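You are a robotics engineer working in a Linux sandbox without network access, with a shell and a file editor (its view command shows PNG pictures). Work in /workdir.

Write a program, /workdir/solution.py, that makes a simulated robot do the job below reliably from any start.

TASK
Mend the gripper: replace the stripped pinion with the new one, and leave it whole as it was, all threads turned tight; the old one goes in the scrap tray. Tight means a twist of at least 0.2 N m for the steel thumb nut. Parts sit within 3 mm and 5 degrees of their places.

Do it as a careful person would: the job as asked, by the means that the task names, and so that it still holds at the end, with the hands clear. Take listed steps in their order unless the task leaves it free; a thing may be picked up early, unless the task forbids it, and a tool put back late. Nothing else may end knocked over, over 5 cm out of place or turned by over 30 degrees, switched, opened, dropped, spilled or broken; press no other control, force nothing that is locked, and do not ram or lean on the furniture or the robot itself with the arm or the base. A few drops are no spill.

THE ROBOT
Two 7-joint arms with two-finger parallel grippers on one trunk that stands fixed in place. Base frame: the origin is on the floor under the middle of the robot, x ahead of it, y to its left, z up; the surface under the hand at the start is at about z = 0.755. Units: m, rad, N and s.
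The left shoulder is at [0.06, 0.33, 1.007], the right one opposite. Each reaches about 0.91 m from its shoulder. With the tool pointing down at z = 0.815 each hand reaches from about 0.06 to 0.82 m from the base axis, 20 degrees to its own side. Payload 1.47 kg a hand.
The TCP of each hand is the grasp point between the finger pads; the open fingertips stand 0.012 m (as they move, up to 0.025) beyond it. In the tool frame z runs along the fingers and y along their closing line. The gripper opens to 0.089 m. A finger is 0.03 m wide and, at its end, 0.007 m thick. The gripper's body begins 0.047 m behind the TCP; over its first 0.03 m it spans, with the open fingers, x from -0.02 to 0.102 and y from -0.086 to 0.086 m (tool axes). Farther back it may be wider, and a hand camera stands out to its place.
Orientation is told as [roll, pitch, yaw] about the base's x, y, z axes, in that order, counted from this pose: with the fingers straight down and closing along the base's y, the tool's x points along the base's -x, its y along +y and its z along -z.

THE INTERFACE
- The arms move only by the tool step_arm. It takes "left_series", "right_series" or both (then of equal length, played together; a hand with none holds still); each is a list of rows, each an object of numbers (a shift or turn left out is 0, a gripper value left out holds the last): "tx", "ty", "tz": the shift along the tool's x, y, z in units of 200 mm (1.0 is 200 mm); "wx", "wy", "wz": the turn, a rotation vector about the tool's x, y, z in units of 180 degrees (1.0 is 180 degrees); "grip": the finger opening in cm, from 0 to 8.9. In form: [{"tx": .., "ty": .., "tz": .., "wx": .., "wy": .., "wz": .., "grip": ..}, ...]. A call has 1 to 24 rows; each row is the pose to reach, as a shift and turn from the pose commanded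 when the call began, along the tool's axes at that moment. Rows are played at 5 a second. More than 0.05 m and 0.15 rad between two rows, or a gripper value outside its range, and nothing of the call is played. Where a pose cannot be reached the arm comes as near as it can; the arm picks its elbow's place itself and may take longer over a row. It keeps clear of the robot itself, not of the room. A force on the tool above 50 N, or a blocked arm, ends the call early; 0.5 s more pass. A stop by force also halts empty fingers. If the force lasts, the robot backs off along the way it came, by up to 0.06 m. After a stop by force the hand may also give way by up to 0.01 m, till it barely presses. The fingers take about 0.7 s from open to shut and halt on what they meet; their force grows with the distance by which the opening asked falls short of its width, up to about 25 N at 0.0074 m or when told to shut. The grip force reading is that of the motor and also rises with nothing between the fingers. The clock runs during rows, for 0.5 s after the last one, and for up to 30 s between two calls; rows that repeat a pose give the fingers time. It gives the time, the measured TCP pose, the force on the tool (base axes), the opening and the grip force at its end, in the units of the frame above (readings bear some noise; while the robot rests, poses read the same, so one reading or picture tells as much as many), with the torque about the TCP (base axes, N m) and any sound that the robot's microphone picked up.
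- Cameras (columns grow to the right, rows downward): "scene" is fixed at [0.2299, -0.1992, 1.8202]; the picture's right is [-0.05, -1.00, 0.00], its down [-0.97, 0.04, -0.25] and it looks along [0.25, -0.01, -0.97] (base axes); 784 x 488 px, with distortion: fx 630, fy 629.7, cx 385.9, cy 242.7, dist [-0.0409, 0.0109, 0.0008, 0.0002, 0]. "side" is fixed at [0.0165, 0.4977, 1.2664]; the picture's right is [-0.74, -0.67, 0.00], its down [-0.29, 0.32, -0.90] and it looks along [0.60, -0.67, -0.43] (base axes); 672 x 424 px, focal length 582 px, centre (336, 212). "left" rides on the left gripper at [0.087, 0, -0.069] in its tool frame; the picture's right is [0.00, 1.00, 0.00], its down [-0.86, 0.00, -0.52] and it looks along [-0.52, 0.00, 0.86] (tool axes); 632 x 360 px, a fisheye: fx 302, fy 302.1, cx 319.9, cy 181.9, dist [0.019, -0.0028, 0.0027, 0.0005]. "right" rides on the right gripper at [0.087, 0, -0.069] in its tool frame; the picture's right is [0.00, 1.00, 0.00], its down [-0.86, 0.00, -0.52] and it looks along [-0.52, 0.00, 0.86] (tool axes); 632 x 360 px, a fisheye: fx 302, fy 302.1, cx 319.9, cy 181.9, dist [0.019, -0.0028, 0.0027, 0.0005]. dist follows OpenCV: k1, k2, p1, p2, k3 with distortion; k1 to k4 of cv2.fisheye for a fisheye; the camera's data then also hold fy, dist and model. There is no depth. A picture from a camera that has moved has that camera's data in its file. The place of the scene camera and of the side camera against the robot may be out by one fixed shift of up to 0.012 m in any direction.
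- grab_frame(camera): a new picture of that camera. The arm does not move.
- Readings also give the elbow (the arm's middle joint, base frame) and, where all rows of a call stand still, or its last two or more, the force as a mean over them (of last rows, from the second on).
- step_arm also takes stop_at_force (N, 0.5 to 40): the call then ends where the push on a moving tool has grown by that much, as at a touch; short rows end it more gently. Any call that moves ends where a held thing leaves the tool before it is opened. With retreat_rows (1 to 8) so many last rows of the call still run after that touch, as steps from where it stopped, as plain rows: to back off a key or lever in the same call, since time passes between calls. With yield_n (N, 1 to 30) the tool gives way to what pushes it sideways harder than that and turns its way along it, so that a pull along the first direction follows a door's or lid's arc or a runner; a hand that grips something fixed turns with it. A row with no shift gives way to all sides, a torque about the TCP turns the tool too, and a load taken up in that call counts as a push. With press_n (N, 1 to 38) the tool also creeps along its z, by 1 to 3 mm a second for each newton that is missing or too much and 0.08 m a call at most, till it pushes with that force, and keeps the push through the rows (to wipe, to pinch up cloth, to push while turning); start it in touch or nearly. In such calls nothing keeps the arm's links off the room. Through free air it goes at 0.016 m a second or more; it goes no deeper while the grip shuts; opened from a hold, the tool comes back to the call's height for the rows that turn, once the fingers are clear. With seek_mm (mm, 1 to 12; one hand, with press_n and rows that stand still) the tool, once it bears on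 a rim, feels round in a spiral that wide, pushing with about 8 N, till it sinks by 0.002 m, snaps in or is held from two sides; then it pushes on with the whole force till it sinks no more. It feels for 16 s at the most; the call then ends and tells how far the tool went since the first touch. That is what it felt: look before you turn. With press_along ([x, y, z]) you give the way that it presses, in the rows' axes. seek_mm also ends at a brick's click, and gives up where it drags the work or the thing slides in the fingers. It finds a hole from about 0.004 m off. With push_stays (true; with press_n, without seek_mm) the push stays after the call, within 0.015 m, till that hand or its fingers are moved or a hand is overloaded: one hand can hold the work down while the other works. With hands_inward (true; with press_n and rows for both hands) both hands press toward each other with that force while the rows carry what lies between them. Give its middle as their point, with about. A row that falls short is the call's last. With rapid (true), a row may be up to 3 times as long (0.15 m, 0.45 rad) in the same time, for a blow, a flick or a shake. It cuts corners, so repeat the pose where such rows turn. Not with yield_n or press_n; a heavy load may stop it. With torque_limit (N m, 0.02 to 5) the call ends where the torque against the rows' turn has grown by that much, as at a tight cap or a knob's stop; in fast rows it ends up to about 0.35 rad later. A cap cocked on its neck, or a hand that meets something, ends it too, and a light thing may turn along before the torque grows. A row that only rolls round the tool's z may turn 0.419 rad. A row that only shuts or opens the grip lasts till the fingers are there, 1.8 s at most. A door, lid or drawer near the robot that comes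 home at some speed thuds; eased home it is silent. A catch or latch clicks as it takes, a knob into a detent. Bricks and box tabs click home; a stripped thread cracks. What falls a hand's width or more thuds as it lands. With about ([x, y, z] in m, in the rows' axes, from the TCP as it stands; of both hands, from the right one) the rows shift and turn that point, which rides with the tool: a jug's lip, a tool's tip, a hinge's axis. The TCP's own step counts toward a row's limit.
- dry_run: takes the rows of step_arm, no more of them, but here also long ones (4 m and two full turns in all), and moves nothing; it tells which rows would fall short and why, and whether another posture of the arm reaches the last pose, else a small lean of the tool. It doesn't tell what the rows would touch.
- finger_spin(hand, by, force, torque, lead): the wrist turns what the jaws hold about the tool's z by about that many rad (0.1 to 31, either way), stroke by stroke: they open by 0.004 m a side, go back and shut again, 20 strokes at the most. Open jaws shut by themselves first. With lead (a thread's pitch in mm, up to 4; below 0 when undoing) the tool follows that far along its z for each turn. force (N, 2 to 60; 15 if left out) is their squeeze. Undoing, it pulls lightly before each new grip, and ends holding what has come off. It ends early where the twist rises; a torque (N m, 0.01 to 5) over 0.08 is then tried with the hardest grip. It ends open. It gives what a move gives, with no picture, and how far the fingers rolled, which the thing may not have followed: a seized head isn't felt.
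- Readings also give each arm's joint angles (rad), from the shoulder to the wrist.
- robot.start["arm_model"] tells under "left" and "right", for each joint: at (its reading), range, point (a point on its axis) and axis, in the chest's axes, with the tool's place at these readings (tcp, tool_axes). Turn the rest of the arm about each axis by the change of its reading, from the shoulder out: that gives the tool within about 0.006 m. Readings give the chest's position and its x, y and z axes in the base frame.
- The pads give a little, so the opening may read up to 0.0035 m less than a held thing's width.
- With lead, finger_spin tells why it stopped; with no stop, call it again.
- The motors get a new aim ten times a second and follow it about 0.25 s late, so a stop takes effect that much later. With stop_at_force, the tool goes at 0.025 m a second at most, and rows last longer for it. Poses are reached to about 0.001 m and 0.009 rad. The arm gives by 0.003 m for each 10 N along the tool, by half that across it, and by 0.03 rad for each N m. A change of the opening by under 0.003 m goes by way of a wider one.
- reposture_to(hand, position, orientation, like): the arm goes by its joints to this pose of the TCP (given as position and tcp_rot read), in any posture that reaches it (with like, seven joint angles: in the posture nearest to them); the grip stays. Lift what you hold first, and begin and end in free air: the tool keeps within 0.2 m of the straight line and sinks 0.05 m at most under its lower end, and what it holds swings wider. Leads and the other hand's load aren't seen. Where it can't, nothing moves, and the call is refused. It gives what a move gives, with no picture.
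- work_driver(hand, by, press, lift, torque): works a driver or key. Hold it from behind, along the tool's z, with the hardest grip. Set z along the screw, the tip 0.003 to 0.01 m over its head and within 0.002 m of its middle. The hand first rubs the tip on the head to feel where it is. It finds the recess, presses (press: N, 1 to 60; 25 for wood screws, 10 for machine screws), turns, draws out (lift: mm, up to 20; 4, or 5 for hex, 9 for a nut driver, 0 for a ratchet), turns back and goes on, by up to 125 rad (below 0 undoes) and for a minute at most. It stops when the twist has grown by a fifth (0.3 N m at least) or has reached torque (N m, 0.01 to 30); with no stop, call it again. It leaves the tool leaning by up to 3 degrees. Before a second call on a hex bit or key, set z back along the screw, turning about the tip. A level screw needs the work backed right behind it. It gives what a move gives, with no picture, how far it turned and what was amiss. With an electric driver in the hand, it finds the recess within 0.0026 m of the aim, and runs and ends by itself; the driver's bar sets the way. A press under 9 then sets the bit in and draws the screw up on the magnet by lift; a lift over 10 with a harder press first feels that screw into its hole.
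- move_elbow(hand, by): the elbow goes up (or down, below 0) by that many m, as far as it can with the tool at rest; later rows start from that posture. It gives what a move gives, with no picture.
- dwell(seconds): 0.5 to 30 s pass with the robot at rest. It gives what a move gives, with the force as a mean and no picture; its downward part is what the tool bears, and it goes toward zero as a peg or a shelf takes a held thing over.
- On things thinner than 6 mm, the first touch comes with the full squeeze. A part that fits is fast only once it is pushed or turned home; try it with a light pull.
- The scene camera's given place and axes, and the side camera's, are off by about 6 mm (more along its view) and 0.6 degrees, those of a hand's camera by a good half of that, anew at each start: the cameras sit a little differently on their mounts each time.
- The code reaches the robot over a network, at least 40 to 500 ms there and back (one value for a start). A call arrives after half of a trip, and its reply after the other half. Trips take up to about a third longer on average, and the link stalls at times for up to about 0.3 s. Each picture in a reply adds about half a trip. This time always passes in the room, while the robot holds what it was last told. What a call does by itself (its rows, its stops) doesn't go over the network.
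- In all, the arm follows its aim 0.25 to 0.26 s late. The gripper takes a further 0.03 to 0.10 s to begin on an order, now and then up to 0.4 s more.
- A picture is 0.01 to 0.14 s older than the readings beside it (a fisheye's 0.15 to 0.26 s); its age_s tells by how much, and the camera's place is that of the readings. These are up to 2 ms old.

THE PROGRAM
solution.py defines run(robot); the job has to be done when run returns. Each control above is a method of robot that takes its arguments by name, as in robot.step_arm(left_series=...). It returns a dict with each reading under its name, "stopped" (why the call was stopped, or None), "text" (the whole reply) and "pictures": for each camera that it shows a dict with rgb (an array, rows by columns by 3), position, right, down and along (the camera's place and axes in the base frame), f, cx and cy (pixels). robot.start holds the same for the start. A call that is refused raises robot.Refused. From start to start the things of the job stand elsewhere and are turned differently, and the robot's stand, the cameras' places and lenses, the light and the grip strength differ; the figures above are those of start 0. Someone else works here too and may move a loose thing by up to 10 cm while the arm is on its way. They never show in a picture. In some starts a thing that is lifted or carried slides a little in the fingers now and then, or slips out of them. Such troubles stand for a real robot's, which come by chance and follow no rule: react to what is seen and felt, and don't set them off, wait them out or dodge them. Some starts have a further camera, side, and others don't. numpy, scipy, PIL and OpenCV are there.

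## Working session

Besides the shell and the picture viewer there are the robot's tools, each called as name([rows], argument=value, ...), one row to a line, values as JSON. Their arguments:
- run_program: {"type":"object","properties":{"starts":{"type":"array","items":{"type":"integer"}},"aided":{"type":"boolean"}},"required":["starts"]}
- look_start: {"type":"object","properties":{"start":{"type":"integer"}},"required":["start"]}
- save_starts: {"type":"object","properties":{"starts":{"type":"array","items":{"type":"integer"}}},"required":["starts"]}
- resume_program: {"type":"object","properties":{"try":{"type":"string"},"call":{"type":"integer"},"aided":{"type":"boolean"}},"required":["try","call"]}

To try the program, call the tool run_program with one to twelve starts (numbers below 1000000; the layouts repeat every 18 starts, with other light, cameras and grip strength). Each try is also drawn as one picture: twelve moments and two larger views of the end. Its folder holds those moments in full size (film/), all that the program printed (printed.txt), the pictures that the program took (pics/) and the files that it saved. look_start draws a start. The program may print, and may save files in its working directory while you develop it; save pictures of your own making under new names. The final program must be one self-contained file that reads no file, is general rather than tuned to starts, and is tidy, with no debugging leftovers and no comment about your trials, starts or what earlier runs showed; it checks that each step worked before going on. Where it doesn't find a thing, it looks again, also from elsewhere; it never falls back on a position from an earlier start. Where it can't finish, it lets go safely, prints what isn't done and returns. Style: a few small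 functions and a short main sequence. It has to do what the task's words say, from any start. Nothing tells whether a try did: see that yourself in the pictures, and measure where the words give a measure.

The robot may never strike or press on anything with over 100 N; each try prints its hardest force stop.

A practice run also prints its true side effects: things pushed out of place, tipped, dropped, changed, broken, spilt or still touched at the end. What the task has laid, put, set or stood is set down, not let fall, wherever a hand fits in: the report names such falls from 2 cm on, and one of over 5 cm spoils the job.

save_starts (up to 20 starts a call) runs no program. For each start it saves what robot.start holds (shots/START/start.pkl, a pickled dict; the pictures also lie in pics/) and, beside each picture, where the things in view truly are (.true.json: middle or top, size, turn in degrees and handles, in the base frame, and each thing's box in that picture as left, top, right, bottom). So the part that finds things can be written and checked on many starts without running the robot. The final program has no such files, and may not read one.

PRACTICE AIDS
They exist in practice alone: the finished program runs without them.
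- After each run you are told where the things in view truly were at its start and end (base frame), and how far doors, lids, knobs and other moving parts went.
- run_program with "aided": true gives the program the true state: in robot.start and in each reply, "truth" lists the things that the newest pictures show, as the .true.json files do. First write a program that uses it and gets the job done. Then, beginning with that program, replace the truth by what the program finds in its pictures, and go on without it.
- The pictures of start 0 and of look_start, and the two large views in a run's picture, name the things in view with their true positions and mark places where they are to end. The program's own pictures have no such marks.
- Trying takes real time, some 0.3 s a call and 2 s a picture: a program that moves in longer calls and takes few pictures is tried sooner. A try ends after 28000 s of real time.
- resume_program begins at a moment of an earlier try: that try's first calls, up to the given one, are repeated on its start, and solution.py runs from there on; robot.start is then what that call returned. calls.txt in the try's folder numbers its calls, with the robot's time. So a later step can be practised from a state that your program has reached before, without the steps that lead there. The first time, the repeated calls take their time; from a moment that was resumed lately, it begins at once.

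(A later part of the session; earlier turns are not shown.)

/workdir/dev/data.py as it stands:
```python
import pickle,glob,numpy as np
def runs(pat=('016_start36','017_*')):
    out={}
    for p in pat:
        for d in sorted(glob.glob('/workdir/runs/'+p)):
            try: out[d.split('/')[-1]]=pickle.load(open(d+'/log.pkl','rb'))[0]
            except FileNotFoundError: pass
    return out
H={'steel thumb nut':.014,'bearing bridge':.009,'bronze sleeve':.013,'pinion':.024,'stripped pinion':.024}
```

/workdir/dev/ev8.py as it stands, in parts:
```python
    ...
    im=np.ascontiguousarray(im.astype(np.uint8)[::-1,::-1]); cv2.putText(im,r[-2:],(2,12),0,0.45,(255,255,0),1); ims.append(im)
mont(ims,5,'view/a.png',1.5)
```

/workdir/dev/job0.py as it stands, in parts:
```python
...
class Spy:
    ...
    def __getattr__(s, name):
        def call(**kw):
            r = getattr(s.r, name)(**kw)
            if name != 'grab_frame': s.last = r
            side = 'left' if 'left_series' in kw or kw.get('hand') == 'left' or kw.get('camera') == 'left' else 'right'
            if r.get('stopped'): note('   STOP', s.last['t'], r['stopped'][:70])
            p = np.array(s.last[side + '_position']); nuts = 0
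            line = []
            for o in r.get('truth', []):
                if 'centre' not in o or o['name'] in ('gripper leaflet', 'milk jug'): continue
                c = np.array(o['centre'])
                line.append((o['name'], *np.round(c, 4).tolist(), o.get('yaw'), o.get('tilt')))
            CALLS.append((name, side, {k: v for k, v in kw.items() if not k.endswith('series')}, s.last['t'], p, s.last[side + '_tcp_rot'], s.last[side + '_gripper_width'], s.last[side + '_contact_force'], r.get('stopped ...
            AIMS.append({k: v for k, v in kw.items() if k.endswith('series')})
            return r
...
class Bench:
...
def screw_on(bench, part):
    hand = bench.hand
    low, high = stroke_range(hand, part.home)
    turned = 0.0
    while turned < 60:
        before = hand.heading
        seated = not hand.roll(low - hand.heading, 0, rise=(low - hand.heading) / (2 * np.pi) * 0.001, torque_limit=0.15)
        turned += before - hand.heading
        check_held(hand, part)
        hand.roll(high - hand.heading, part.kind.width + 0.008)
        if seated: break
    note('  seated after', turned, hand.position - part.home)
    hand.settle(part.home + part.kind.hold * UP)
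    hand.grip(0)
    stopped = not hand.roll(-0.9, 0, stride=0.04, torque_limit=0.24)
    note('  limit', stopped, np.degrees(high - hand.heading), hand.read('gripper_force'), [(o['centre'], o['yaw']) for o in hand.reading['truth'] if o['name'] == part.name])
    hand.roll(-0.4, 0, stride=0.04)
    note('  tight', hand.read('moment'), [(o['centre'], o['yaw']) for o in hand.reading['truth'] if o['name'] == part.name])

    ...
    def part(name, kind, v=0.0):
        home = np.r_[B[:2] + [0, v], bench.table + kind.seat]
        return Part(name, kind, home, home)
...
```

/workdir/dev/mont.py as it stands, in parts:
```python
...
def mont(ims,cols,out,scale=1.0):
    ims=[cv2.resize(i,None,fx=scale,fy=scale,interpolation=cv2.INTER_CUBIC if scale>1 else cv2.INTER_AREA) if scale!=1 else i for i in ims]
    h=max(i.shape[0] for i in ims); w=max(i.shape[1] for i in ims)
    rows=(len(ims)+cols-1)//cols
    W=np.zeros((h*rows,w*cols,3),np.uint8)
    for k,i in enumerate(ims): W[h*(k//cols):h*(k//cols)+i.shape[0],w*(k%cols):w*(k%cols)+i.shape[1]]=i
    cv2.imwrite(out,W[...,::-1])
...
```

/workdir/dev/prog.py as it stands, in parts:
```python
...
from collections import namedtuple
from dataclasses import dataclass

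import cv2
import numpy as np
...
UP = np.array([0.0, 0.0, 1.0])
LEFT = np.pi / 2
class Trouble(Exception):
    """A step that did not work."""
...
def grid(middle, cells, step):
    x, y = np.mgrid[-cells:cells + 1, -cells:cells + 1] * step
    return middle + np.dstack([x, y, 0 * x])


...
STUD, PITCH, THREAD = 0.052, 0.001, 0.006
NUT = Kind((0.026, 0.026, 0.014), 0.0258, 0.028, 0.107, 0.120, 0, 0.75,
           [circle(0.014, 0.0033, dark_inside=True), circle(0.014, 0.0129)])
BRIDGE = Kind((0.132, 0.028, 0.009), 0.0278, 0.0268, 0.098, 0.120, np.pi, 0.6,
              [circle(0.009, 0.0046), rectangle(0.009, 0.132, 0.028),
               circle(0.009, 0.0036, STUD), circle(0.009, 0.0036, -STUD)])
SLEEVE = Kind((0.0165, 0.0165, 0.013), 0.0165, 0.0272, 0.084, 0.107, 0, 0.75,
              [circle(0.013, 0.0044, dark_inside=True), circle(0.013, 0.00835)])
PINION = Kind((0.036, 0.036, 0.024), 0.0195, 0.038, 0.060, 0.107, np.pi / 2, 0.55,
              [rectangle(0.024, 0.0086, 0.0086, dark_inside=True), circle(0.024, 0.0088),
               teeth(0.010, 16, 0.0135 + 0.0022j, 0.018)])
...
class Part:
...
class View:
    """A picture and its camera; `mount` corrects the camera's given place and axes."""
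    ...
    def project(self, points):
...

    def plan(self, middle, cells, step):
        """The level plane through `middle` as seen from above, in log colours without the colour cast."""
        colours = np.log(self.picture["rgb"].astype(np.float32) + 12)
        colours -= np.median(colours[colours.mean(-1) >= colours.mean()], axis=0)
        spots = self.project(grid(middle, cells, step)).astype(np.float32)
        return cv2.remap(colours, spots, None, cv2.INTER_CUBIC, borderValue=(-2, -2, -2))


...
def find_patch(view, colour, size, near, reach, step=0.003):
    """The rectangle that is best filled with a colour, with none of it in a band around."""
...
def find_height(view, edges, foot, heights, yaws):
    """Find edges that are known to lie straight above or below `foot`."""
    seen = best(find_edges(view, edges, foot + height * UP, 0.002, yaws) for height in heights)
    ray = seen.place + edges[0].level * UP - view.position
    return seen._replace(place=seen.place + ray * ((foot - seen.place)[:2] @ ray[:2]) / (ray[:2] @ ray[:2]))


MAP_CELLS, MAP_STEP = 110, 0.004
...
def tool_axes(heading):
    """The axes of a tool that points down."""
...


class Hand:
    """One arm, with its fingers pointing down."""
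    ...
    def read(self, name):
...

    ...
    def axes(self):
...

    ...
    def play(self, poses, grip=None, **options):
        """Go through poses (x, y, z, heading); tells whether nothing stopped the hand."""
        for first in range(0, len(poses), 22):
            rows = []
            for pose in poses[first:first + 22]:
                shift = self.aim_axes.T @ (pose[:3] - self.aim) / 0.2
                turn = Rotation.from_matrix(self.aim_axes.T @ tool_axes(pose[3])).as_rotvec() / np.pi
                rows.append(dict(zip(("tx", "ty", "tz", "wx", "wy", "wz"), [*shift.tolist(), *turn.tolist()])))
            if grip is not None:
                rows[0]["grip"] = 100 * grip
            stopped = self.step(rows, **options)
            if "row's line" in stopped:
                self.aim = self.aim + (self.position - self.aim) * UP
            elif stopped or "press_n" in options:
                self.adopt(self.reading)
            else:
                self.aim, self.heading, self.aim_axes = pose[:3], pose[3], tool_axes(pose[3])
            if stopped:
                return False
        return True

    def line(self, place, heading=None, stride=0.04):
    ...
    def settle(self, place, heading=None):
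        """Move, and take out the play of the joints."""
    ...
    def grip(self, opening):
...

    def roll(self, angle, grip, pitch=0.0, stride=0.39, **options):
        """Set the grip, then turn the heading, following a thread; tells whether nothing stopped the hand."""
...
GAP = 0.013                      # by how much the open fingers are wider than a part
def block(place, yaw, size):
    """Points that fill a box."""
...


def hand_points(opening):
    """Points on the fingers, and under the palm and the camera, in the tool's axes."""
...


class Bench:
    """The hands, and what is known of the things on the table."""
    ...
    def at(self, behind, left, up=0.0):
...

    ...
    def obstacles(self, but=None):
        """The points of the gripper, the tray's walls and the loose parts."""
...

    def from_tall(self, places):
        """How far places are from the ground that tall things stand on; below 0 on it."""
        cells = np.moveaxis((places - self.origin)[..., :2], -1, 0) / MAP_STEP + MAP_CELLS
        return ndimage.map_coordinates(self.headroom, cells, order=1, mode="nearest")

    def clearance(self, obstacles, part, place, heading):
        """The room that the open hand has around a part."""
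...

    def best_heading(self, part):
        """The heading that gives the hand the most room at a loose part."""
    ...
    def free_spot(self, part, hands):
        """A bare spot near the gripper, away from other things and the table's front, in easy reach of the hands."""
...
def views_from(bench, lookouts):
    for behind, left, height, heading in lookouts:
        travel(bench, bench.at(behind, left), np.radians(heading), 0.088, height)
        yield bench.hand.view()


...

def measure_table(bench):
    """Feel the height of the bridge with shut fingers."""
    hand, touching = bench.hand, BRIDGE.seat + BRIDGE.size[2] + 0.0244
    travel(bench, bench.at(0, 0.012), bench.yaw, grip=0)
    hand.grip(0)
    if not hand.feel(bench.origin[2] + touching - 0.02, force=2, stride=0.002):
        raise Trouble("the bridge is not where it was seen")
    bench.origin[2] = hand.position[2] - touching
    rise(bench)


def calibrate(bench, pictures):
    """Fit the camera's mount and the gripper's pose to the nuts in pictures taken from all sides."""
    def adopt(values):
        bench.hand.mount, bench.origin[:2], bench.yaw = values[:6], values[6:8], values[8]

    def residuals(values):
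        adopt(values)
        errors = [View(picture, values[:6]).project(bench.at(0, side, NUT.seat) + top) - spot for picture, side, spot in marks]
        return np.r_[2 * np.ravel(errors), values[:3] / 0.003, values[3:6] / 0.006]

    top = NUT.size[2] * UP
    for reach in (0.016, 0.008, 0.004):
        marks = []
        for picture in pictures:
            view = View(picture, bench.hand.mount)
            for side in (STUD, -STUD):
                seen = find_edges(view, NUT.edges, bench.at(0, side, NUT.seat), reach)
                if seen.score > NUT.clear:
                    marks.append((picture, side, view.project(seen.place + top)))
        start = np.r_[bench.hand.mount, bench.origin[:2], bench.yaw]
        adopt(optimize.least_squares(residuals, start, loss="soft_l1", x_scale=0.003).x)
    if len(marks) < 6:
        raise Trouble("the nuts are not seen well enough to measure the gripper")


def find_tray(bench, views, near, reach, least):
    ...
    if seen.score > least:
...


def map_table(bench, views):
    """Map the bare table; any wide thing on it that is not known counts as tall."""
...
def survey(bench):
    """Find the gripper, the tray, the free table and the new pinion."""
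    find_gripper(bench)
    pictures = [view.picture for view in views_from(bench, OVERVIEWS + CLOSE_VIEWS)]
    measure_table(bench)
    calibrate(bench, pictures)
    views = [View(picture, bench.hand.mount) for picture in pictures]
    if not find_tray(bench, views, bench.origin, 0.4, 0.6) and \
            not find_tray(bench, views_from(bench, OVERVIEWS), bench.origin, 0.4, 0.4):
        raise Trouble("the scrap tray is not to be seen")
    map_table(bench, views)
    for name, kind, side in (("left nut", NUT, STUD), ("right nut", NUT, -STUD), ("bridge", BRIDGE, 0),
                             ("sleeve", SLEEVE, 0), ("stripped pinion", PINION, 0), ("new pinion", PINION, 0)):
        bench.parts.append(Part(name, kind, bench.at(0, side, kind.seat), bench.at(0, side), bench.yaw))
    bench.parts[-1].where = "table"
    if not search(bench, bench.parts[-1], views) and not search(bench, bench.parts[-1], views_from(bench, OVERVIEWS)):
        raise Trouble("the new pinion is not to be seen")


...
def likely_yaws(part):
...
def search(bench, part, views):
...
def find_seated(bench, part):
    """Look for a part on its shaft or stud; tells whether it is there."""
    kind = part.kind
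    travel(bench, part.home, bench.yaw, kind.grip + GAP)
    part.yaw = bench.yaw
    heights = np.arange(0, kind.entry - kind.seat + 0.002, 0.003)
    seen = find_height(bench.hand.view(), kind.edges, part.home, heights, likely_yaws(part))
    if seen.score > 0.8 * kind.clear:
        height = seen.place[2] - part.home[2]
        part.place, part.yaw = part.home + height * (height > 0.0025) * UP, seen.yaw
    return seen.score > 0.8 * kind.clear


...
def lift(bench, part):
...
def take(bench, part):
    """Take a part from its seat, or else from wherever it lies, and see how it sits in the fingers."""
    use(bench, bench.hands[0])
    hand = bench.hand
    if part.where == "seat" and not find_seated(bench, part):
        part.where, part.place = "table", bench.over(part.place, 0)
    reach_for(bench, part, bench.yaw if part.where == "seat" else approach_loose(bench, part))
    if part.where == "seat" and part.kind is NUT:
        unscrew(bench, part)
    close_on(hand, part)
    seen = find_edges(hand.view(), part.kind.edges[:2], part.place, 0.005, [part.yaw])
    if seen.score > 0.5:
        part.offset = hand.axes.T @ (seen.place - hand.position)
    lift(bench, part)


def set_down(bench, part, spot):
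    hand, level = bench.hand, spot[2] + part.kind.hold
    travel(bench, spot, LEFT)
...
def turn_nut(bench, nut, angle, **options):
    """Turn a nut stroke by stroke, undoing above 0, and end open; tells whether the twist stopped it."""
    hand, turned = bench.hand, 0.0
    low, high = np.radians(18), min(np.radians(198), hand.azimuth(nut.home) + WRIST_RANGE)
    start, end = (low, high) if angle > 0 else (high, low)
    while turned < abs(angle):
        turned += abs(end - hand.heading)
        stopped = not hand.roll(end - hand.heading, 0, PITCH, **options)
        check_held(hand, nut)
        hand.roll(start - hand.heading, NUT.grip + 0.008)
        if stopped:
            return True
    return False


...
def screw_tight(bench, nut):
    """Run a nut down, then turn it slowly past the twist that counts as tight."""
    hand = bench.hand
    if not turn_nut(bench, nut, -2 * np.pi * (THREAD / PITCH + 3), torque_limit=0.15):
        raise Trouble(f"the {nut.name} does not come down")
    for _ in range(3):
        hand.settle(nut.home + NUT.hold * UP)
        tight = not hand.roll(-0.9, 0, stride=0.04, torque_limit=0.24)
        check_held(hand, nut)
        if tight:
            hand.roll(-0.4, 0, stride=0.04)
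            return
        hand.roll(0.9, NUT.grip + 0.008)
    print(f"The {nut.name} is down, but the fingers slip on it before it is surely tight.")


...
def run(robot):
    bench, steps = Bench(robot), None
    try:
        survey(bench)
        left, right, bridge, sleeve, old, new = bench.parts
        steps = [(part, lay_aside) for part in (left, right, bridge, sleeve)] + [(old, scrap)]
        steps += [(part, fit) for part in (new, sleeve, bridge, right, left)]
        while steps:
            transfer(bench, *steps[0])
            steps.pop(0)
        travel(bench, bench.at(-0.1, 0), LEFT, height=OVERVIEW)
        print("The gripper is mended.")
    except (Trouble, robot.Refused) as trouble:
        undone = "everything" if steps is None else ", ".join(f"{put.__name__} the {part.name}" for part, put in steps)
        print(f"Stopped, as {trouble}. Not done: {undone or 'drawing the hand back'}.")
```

```bash
cd /workdir && python - <<'E'
s=open('dev/prog.py').read()
def rep(a,b,n=1):
    global s
    assert s.count(a)==n,(a,s.count(a)); s=s.replace(a,b)
rep("np.radians(heading), 0.088, height)","np.radians(heading), height=height)")
rep("    measure_table(bench)\n    calibrate(bench, pictures)\n","    calibrate(bench, pictures)\n    measure_table(bench)\n    calibrate(bench, pictures)\n")
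rep("bench.at(0, 0.012)","bench.at(0, 0.02)")
rep('''undoing above 0, and end open; tells whether the twist stopped it."""''','''undoing above 0, and end open; gives how far it went until the twist stopped it."""''')
rep('''        turned += abs(end - hand.heading)
        stopped = not hand.roll(end - hand.heading, 0, PITCH, **options)
''','''        before = hand.heading
        stopped = not hand.roll(end - before, 0, PITCH, **options)
        turned += abs(hand.heading - before)
''')
rep('''        if stopped:
            return True
    return False
''','''        if stopped:
            return turned
    return np.inf
''')
rep('''    if not turn_nut(bench, nut, -2 * np.pi * (THREAD / PITCH + 3), torque_limit=0.15):
        raise Trouble(f"the {nut.name} does not come down")
''','''    turns = turn_nut(bench, nut, -2 * np.pi * (THREAD / PITCH + 3), torque_limit=0.15) / (2 * np.pi)
    if not THREAD / PITCH - 1.5 < turns < np.inf:
        raise Trouble(f"the {nut.name} does not run down its thread")
''')
rep('''        hand.settle(nut.home + NUT.hold * UP)
''','''        hand.settle(nut.home + NUT.hold * UP)
        hand.grip(0)
''')
rep('print("The gripper is mended.")','print("All steps are done.")')
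open('dev/prog.py','w').write(s)
E
cat > dev/ev11.py <<'E'
# offline test of prog.py's look functions on the aided logs
import sys; sys.path.insert(0,'/workdir/dev')
from data import runs,H; import prog; from prog import *; import pickle
np.set_printoptions(precision=2,suppress=True,linewidth=220)
C=pickle.load(open('dev/cal.pkl','rb'))
K={'steel thumb nut':NUT,'bearing bridge':BRIDGE,'bronze sleeve':SLEEVE,'pinion':PINION,'stripped pinion':PINION}
from collections import defaultdict
out=defaultdict(list)
for r,L in runs().items():
    b=Bench.__new__(Bench); b.origin=np.r_[C[r][6:8],0.755]; b.yaw=C[r][8]
    for k,l in enumerate(L):
        if l['tag'] not in('seat','fitted','held') or 'true' not in l: continue
        kind=K[l['part']]; P=np.array(l['true']['centre'])-[0,0,H[l['part']]/2]; view=View(l,C[r][:6])
        side=STUD*np.sign(P[1]-b.origin[1]) if kind is NUT else 0
        def seated(kind,side):
            p=Part('',kind,b.at(0,side,kind.seat),None,b.yaw)
            s=find_height(view,kind.edges,p.home,np.arange(0,kind.entry-kind.seat+0.002,0.003),likely_yaws(p))
            return s.score,1000*(s.place[2]-p.home[2])
        if l['tag']=='held':
            s=find_height(view,kind.edges[:2],P+[0,0,0.0],(0,-.003,-.006),[np.radians(l['true']['yaw'])])
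            out['held '+l['part']+(' TILT' if 4<l['true']['tilt']<176 else '')].append((s.score,1000*(s.place[2]-P[2])))
            continue
        out[l['tag']+' '+l['part']].append(seated(kind,side))
        # parts that are absent
        absent={('seat','stripped pinion'):[SLEEVE,BRIDGE],('fitted','pinion'):[SLEEVE,BRIDGE],('fitted','bronze sleeve'):[BRIDGE],('fitted','bearing bridge'):[NUT],('seat','bearing bridge'):[NUT]}.get((l['tag'],l['part']),[])
        for a in absent:
            for sd in ((STUD,-STUD) if a is NUT else (0,)):
                out['ABSENT '+[n for n in K if K[n] is a][0]].append(seated(a,sd))
    for l in L:
        if l['tag']=='held' and l['part']=='stripped pinion':
            view=View(l,C[r][:6]); p=Part('',PINION,b.at(0,0,PINION.seat),None,b.yaw)
            s=find_height(view,PINION.edges,p.home,np.arange(0,0.049,0.003),likely_yaws(p)); out['ABSENT pinion'].append((s.score,1000*(s.place[2]-p.home[2])))
for k,a in sorted(out.items()):
    a=np.array(a); print(f'{k:28s} n={len(a):3d} score',np.percentile(a[:,0],[0,50,100]),'dz',np.percentile(a[:,1],[0,10,50,90,100]))
E
time python dev/ev11.py
```

```text
ABSENT bearing bridge        n= 36 score [0.32 0.43 0.6 ] dz [-4.29 -3.43 -2.61  1.65 12.72]
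ABSENT bronze sleeve         n= 24 score [0.3  0.39 0.64] dz [-12.89  -8.49  22.51  27.1   29.89]
ABSENT pinion                n= 12 score [0.23 0.29 0.38] dz [ 4.39  4.91  6.51 11.37 12.37]
ABSENT steel thumb nut       n= 50 score [0.06 0.3  0.41] dz [-16.43  -5.98   9.28  15.79  19.32]
fitted bearing bridge        n= 12 score [0.62 0.74 0.87] dz [-3.23 -2.15  0.64  1.86  1.89]
fitted bronze sleeve         n= 12 score [1.15 1.22 1.41] dz [-0.96 -0.54  0.25  1.36  1.47]
fitted pinion                n= 12 score [0.64 0.73 0.82] dz [-1.64 -0.69  0.65  1.59  1.69]
fitted steel thumb nut       n= 22 score [1.06 1.37 1.47] dz [-0.73 -0.68  0.09  0.43  0.78]
held bearing bridge          n= 49 score [0.75 1.41 1.65] dz [-0.76 -0.45  0.24  1.08  2.3 ]
held bronze sleeve           n= 37 score [1.38 1.64 1.74] dz [-1.06 -0.55  0.29  1.13  1.51]
held pinion                  n= 38 score [0.98 1.38 1.58] dz [-0.91 -0.47  0.45  1.23  1.56]
held pinion TILT             n=  1 score [0.94 0.94 0.94] dz [-3.21 -3.21 -3.21 -3.21 -3.21]
held steel thumb nut         n= 72 score [1.23 1.58 1.74] dz [-0.93 -0.36  0.33  1.15  1.59]
held stripped pinion         n= 12 score [1.32 1.57 1.69] dz [-0.84 -0.36  0.25  1.56  1.82]
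seat bearing bridge          n= 13 score [0.63 0.83 0.89] dz [-0.32 -0.08  1.67  2.04  2.39]
seat bronze sleeve           n= 12 score [1.28 1.39 1.5 ] dz [-0.96 -0.8   0.15  1.2   1.33]
seat steel thumb nut         n= 26 score [1.25 1.35 1.49] dz [-1.73 -0.49  0.39  1.12  1.44]
seat stripped pinion         n= 12 score [0.63 0.69 0.8 ] dz [-0.59 -0.53  0.16  0.87  1.28]
real	8m46.681s
user	16m4.156s
sys	0m31.276s
```

```bash
cd /workdir && python - <<'E'
s=open('dev/prog.py').read()
def rep(a,b,n=1):
    global s
    assert s.count(a)==n,(a,s.count(a)); s=s.replace(a,b)
rep("from dataclasses import dataclass\n","from dataclasses import dataclass\nfrom functools import cached_property\n")
rep('''    def plan(self, middle, cells, step):
        """The level plane through `middle` as seen from above, in log colours without the colour cast."""
        colours = np.log(self.picture["rgb"].astype(np.float32) + 12)
        colours -= np.median(colours[colours.mean(-1) >= colours.mean()], axis=0)
        spots = self.project(grid(middle, cells, step)).astype(np.float32)
        return cv2.remap(colours, spots, None, cv2.INTER_CUBIC, borderValue=(-2, -2, -2))
''','''    @cached_property
    def colours(self):
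        """The picture in log colours, with the usual grey at 0."""
        colours = np.log(self.picture["rgb"].astype(np.float32) + 12)
        return colours - np.median(colours[colours.mean(-1) >= colours.mean()], axis=0)

    def plan(self, middle, cells, step):
        """The level plane through `middle` as seen from above: rows along x, columns along y."""
        spots = self.project(grid(middle, cells, step)).astype(np.float32)
        return cv2.remap(self.colours, spots, None, cv2.INTER_CUBIC, borderValue=(-2, -2, -2))
''')
rep('''    part.yaw = bench.yaw
    heights = np.arange(0, kind.entry - kind.seat + 0.002, 0.003)
    seen = find_height(bench.hand.view(), kind.edges, part.home, heights, likely_yaws(part))
    if seen.score > 0.8 * kind.clear:
        height = seen.place[2] - part.home[2]
        part.place, part.yaw = part.home + height * (height > 0.0025) * UP, seen.yaw
    return seen.score > 0.8 * kind.clear
''','''    view, part.yaw = bench.hand.view(), bench.yaw
    if kind is BRIDGE and find_patch(view, blue, kind.size, part.home, 0.02).score < 0.4:
        return False
    seen = find_height(view, kind.edges, part.home, np.arange(0, kind.entry - kind.seat + 0.002, 0.003), likely_yaws(part))
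    if seen.score > kind.clear:
        height = seen.place[2] - part.home[2]
        part.place, part.yaw = part.home + height * (height > 0.004) * UP, seen.yaw
    return seen.score > kind.clear
''')
rep("np.pi, 0.6,","np.pi, 0.5,")
rep('''        part.offset = hand.axes.T @ (seen.place - hand.position)
    lift(bench, part)
''','''        part.offset = hand.axes.T @ (seen.place - hand.position)
    leaning = part.where == "table" and bench.touches(part)
    lift(bench, part)
    if leaning:
        raise Trouble(f"the {part.name} lay against something and has to be set down flat")
''')
rep('''    def from_tall(self, places):''','''    def touches(self, part):
        return self.obstacles(but=part).query(block(part.place, part.yaw, part.kind.size))[0].min() < 0.003

    def from_tall(self, places):''')
open('dev/prog.py','w').write(s)
E
cat > dev/ev12.py <<'E'
# offline: survey on logged pictures, heading choice and free spots against the true leaflet
import sys,time; sys.path.insert(0,'/workdir/dev')
from data import runs,H; import prog; from prog import *; import pickle; from mont import mont
np.set_printoptions(precision=3,suppress=True,linewidth=220)
C=pickle.load(open('dev/cal.pkl','rb')); ims=[]
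for r,L in runs().items():
    t0=time.time()
    b=Bench.__new__(Bench); b.origin=np.r_[C[r][6:8],0.755]; b.yaw=C[r][8]; b.parts=[]
    pics=[l for l in L if l['tag'] in('survey','cal')]; T={}
    for l in L[:9]: T.update({o['name']:o for o in l['truth']})
    h=Hand.__new__(Hand); h.sign=1 if pics[0]['side']=='left' else -1; h.shoulder=np.array([.06,.33*h.sign,1.007]); b.hand=h
    views=[View(l,C[r][:6]) for l in pics]
    find_tray(b,views,b.origin,0.4,0.6); t1=time.time(); map_table(b,views); t2=time.time()
    for name, kind, side in (("left nut", NUT, STUD), ("right nut", NUT, -STUD), ("bridge", BRIDGE, 0),("sleeve", SLEEVE, 0), ("stripped pinion", PINION, 0), ("new pinion", PINION, 0)):
        b.parts.append(Part(name, kind, b.at(0, side, kind.seat), b.at(0, side), b.yaw))
    new=b.parts[-1]; new.where='table'; search(b,new,views[:2]+views[3:4]); t3=time.time()
    im=np.clip(np.exp(View(L[0]).plan(b.origin,MAP_CELLS,MAP_STEP))*130,0,255); im[b.headroom<0]*=[1,.5,.5]; im[b.bare]*=[.8,1,.8]
    im=cv2.resize(im.astype(np.uint8),None,fx=2,fy=2)
    def draw(P,c):
        q=np.round(((P-b.origin)[:,:2]/MAP_STEP+MAP_CELLS)*2).astype(int).clip(0,441); im[q[:,0],q[:,1]]=c
    txt=[]
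    for p in b.parts[:4]:
        p.place=b.free_spot(p,[h]); p.where='table'; p.yaw=LEFT; draw(block(p.place,p.yaw,p.kind.size),(255,255,0)); txt.append((p.place-b.origin)[:2].round(2).tolist())
    t4=time.time()
    hd=b.best_heading(new); t5=time.time(); pts=new.place+PINION.hold*UP+hand_points(PINION.grip+GAP)@tool_axes(hd).T; draw(pts,(0,0,255))
    leaf=T['gripper leaflet']
    print(r[-2:],'pin',(new.place-b.origin)[:2],'heading',round(np.degrees(hd)),'room',round(b.clearance(b.obstacles(new),new,new.place,hd),3),'touch',b.touches(new),txt,[round(np.degrees(b.best_heading(p))) for p in b.parts[:4]],np.diff([t0,t1,t2,t3,t4,t5]).round(1))
    im=np.ascontiguousarray(im[::-1,::-1]); cv2.putText(im,r[-2:],(2,14),0,0.55,(255,255,0),1); ims.append(im)
print(leaf)
mont(ims,5,'view/a.png',0.9)
E
time python dev/ev12.py
```

```text
36 pin [-0.162 -0.09 ] heading -105 room 0.025 touch False [[-0.1, -0.17], [-0.02, -0.2], [-0.09, -0.3], [-0.14, 0.1]] [90, 135, 90, 90] [2.6 0.2 9.9 4.8 0.4]
37 pin [-0.009 -0.25 ] heading 150 room 0.021 touch False [[-0.1, -0.17], [-0.09, -0.25], [-0.06, -0.37], [-0.12, -0.32]] [90, 90, 90, 90] [2.4 0.2 9.9 4.9 0.6]
38 pin [-0.115 -0.224] heading 90 room 0.034 touch False [[-0.04, -0.26], [-0.1, -0.31], [-0.17, 0.12], [-0.16, -0.11]] [135, 90, 90, 90] [ 2.3  0.2  9.7 11.4  0.3]
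39 pin [-0.044 -0.141] heading 90 room 0.006 touch False [[0.12, 0.14], [-0.12, -0.17], [0.16, 0.03], [-0.14, 0.1]] [90, 30, 90, 120] [2.4 0.3 9.7 1.1 0.6]
41 pin [0.093 0.008] heading 0 room 0.005 touch True [[0.14, 0.1], [0.17, -0.02], [-0.12, -0.17], [0.09, 0.16]] [60, 90, 90, 90] [ 2.4  0.2 10.1  1.   0.3]
43 pin [-0.101 -0.129] heading -90 room 0.029 touch False [[-0.04, -0.2], [0.16, -0.03], [-0.04, -0.32], [-0.14, 0.1]] [120, 90, 90, 120] [ 2.4  0.3 10.   1.2  0.3]
44 pin [-0.081 -0.162] heading -45 room 0.025 touch False [[-0.14, 0.1], [-0.05, 0.36], [-0.16, -0.13], [-0.12, 0.36]] [90, 90, 90, 90] [ 2.5  0.3 11.2  2.1  0.9]
46 pin [-0.175 -0.272] heading 90 room 0.059 touch False [[-0.02, 0.28], [-0.12, 0.27], [-0.16, -0.13], [-0.08, 0.32]] [105, 90, 90, 90] [2.5 0.3 9.9 3.4 0.2]
47 pin [-0.091 -0.139] heading -90 room 0.033 touch False [[-0.07, -0.22], [-0.08, -0.3], [-0.14, -0.25], [-0.14, 0.1]] [90, 90, 90, 90] [2.4 0.3 9.1 0.4 0.2]
48 pin [-0.067 -0.277] heading 90 room 0.045 touch False [[-0.1, -0.17], [-0.14, 0.1], [-0.04, -0.41], [-0.04, -0.21]] [120, 105, 90, 105] [1.6 0.2 7.  5.2 0.3]
50 pin [-0.106 -0.189] heading 90 room 0.039 touch False [[0.16, -0.03], [-0.08, -0.27], [-0.16, 0.14], [-0.12, 0.26]] [90, 90, 90, 90] [ 2.5  0.3 10.   3.4  0.3]
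52 pin [-0.017 -0.144] heading -180 room 0.012 touch False [[-0.1, -0.17], [0.12, 0.14], [-0.17, -0.13], [-0.14, 0.1]] [90, 75, 90, 105] [2.8 0.3 9.8 2.3 0.7]
53 pin [-0.142 -0.245] heading 90 room 0.044 touch False [[-0.09, -0.17], [-0.02, -0.2], [-0.06, -0.31], [-0.14, 0.1]] [135, 135, 90, 120] [ 2.   0.2 10.4  4.4  0.5]
{'name': 'gripper leaflet', 'centre': [0.773, -0.38, 0.888], 'size': [0.42, 0.193, 0.265], 'yaw': -94.0, 'tilt': 0, 'foot_top_z': [0.755, 1.02]}
real	3m49.329s
user	4m37.166s
sys	0m6.966s
```

View /workdir/view/a.png

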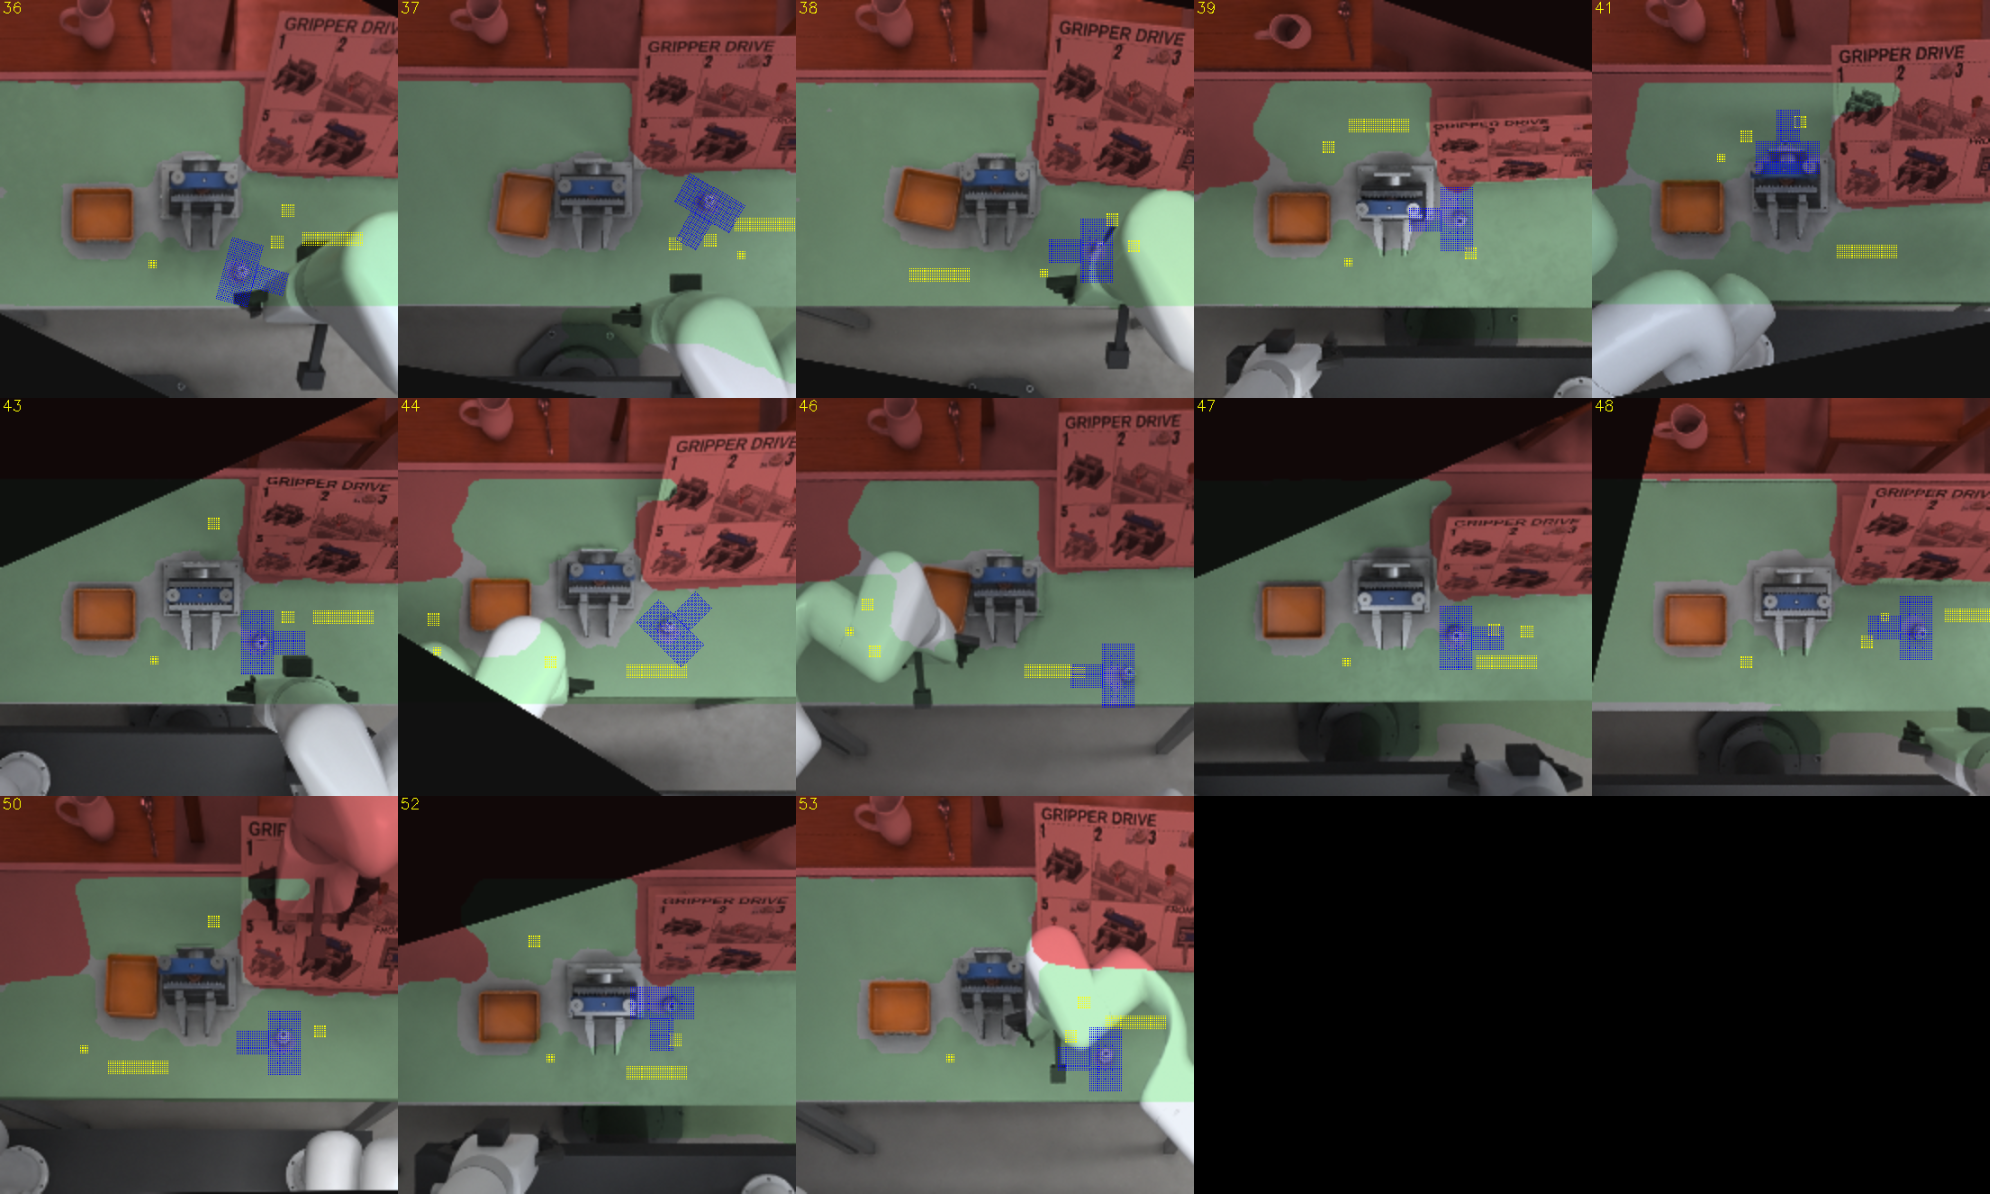

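```bash
cd /workdir; ls; wc -l dev/prog.py; ls dev
```

```text
__pycache__
dev
pics
runs
shots
solution.py
start0
view
906 dev/prog.py
base.py
c1.py
c2.py
cal.pkl
calls.py
cam.py
data.py
e1.py
e2.py
e3.py
e4.py
e5.py
e6.py
e7.py
e8.py
ev1.py
ev10.py
ev11.py
ev12.py
ev2.py
ev3.py
ev4.py
ev5.py
ev6.py
ev7.py
ev8.py
ev9.py
events.py
hand.py
job0.py
m.py
mont.py
prog.py
show.py
t1.py
t2.py
t3.py
tr.py
v.py
v_old.py
```

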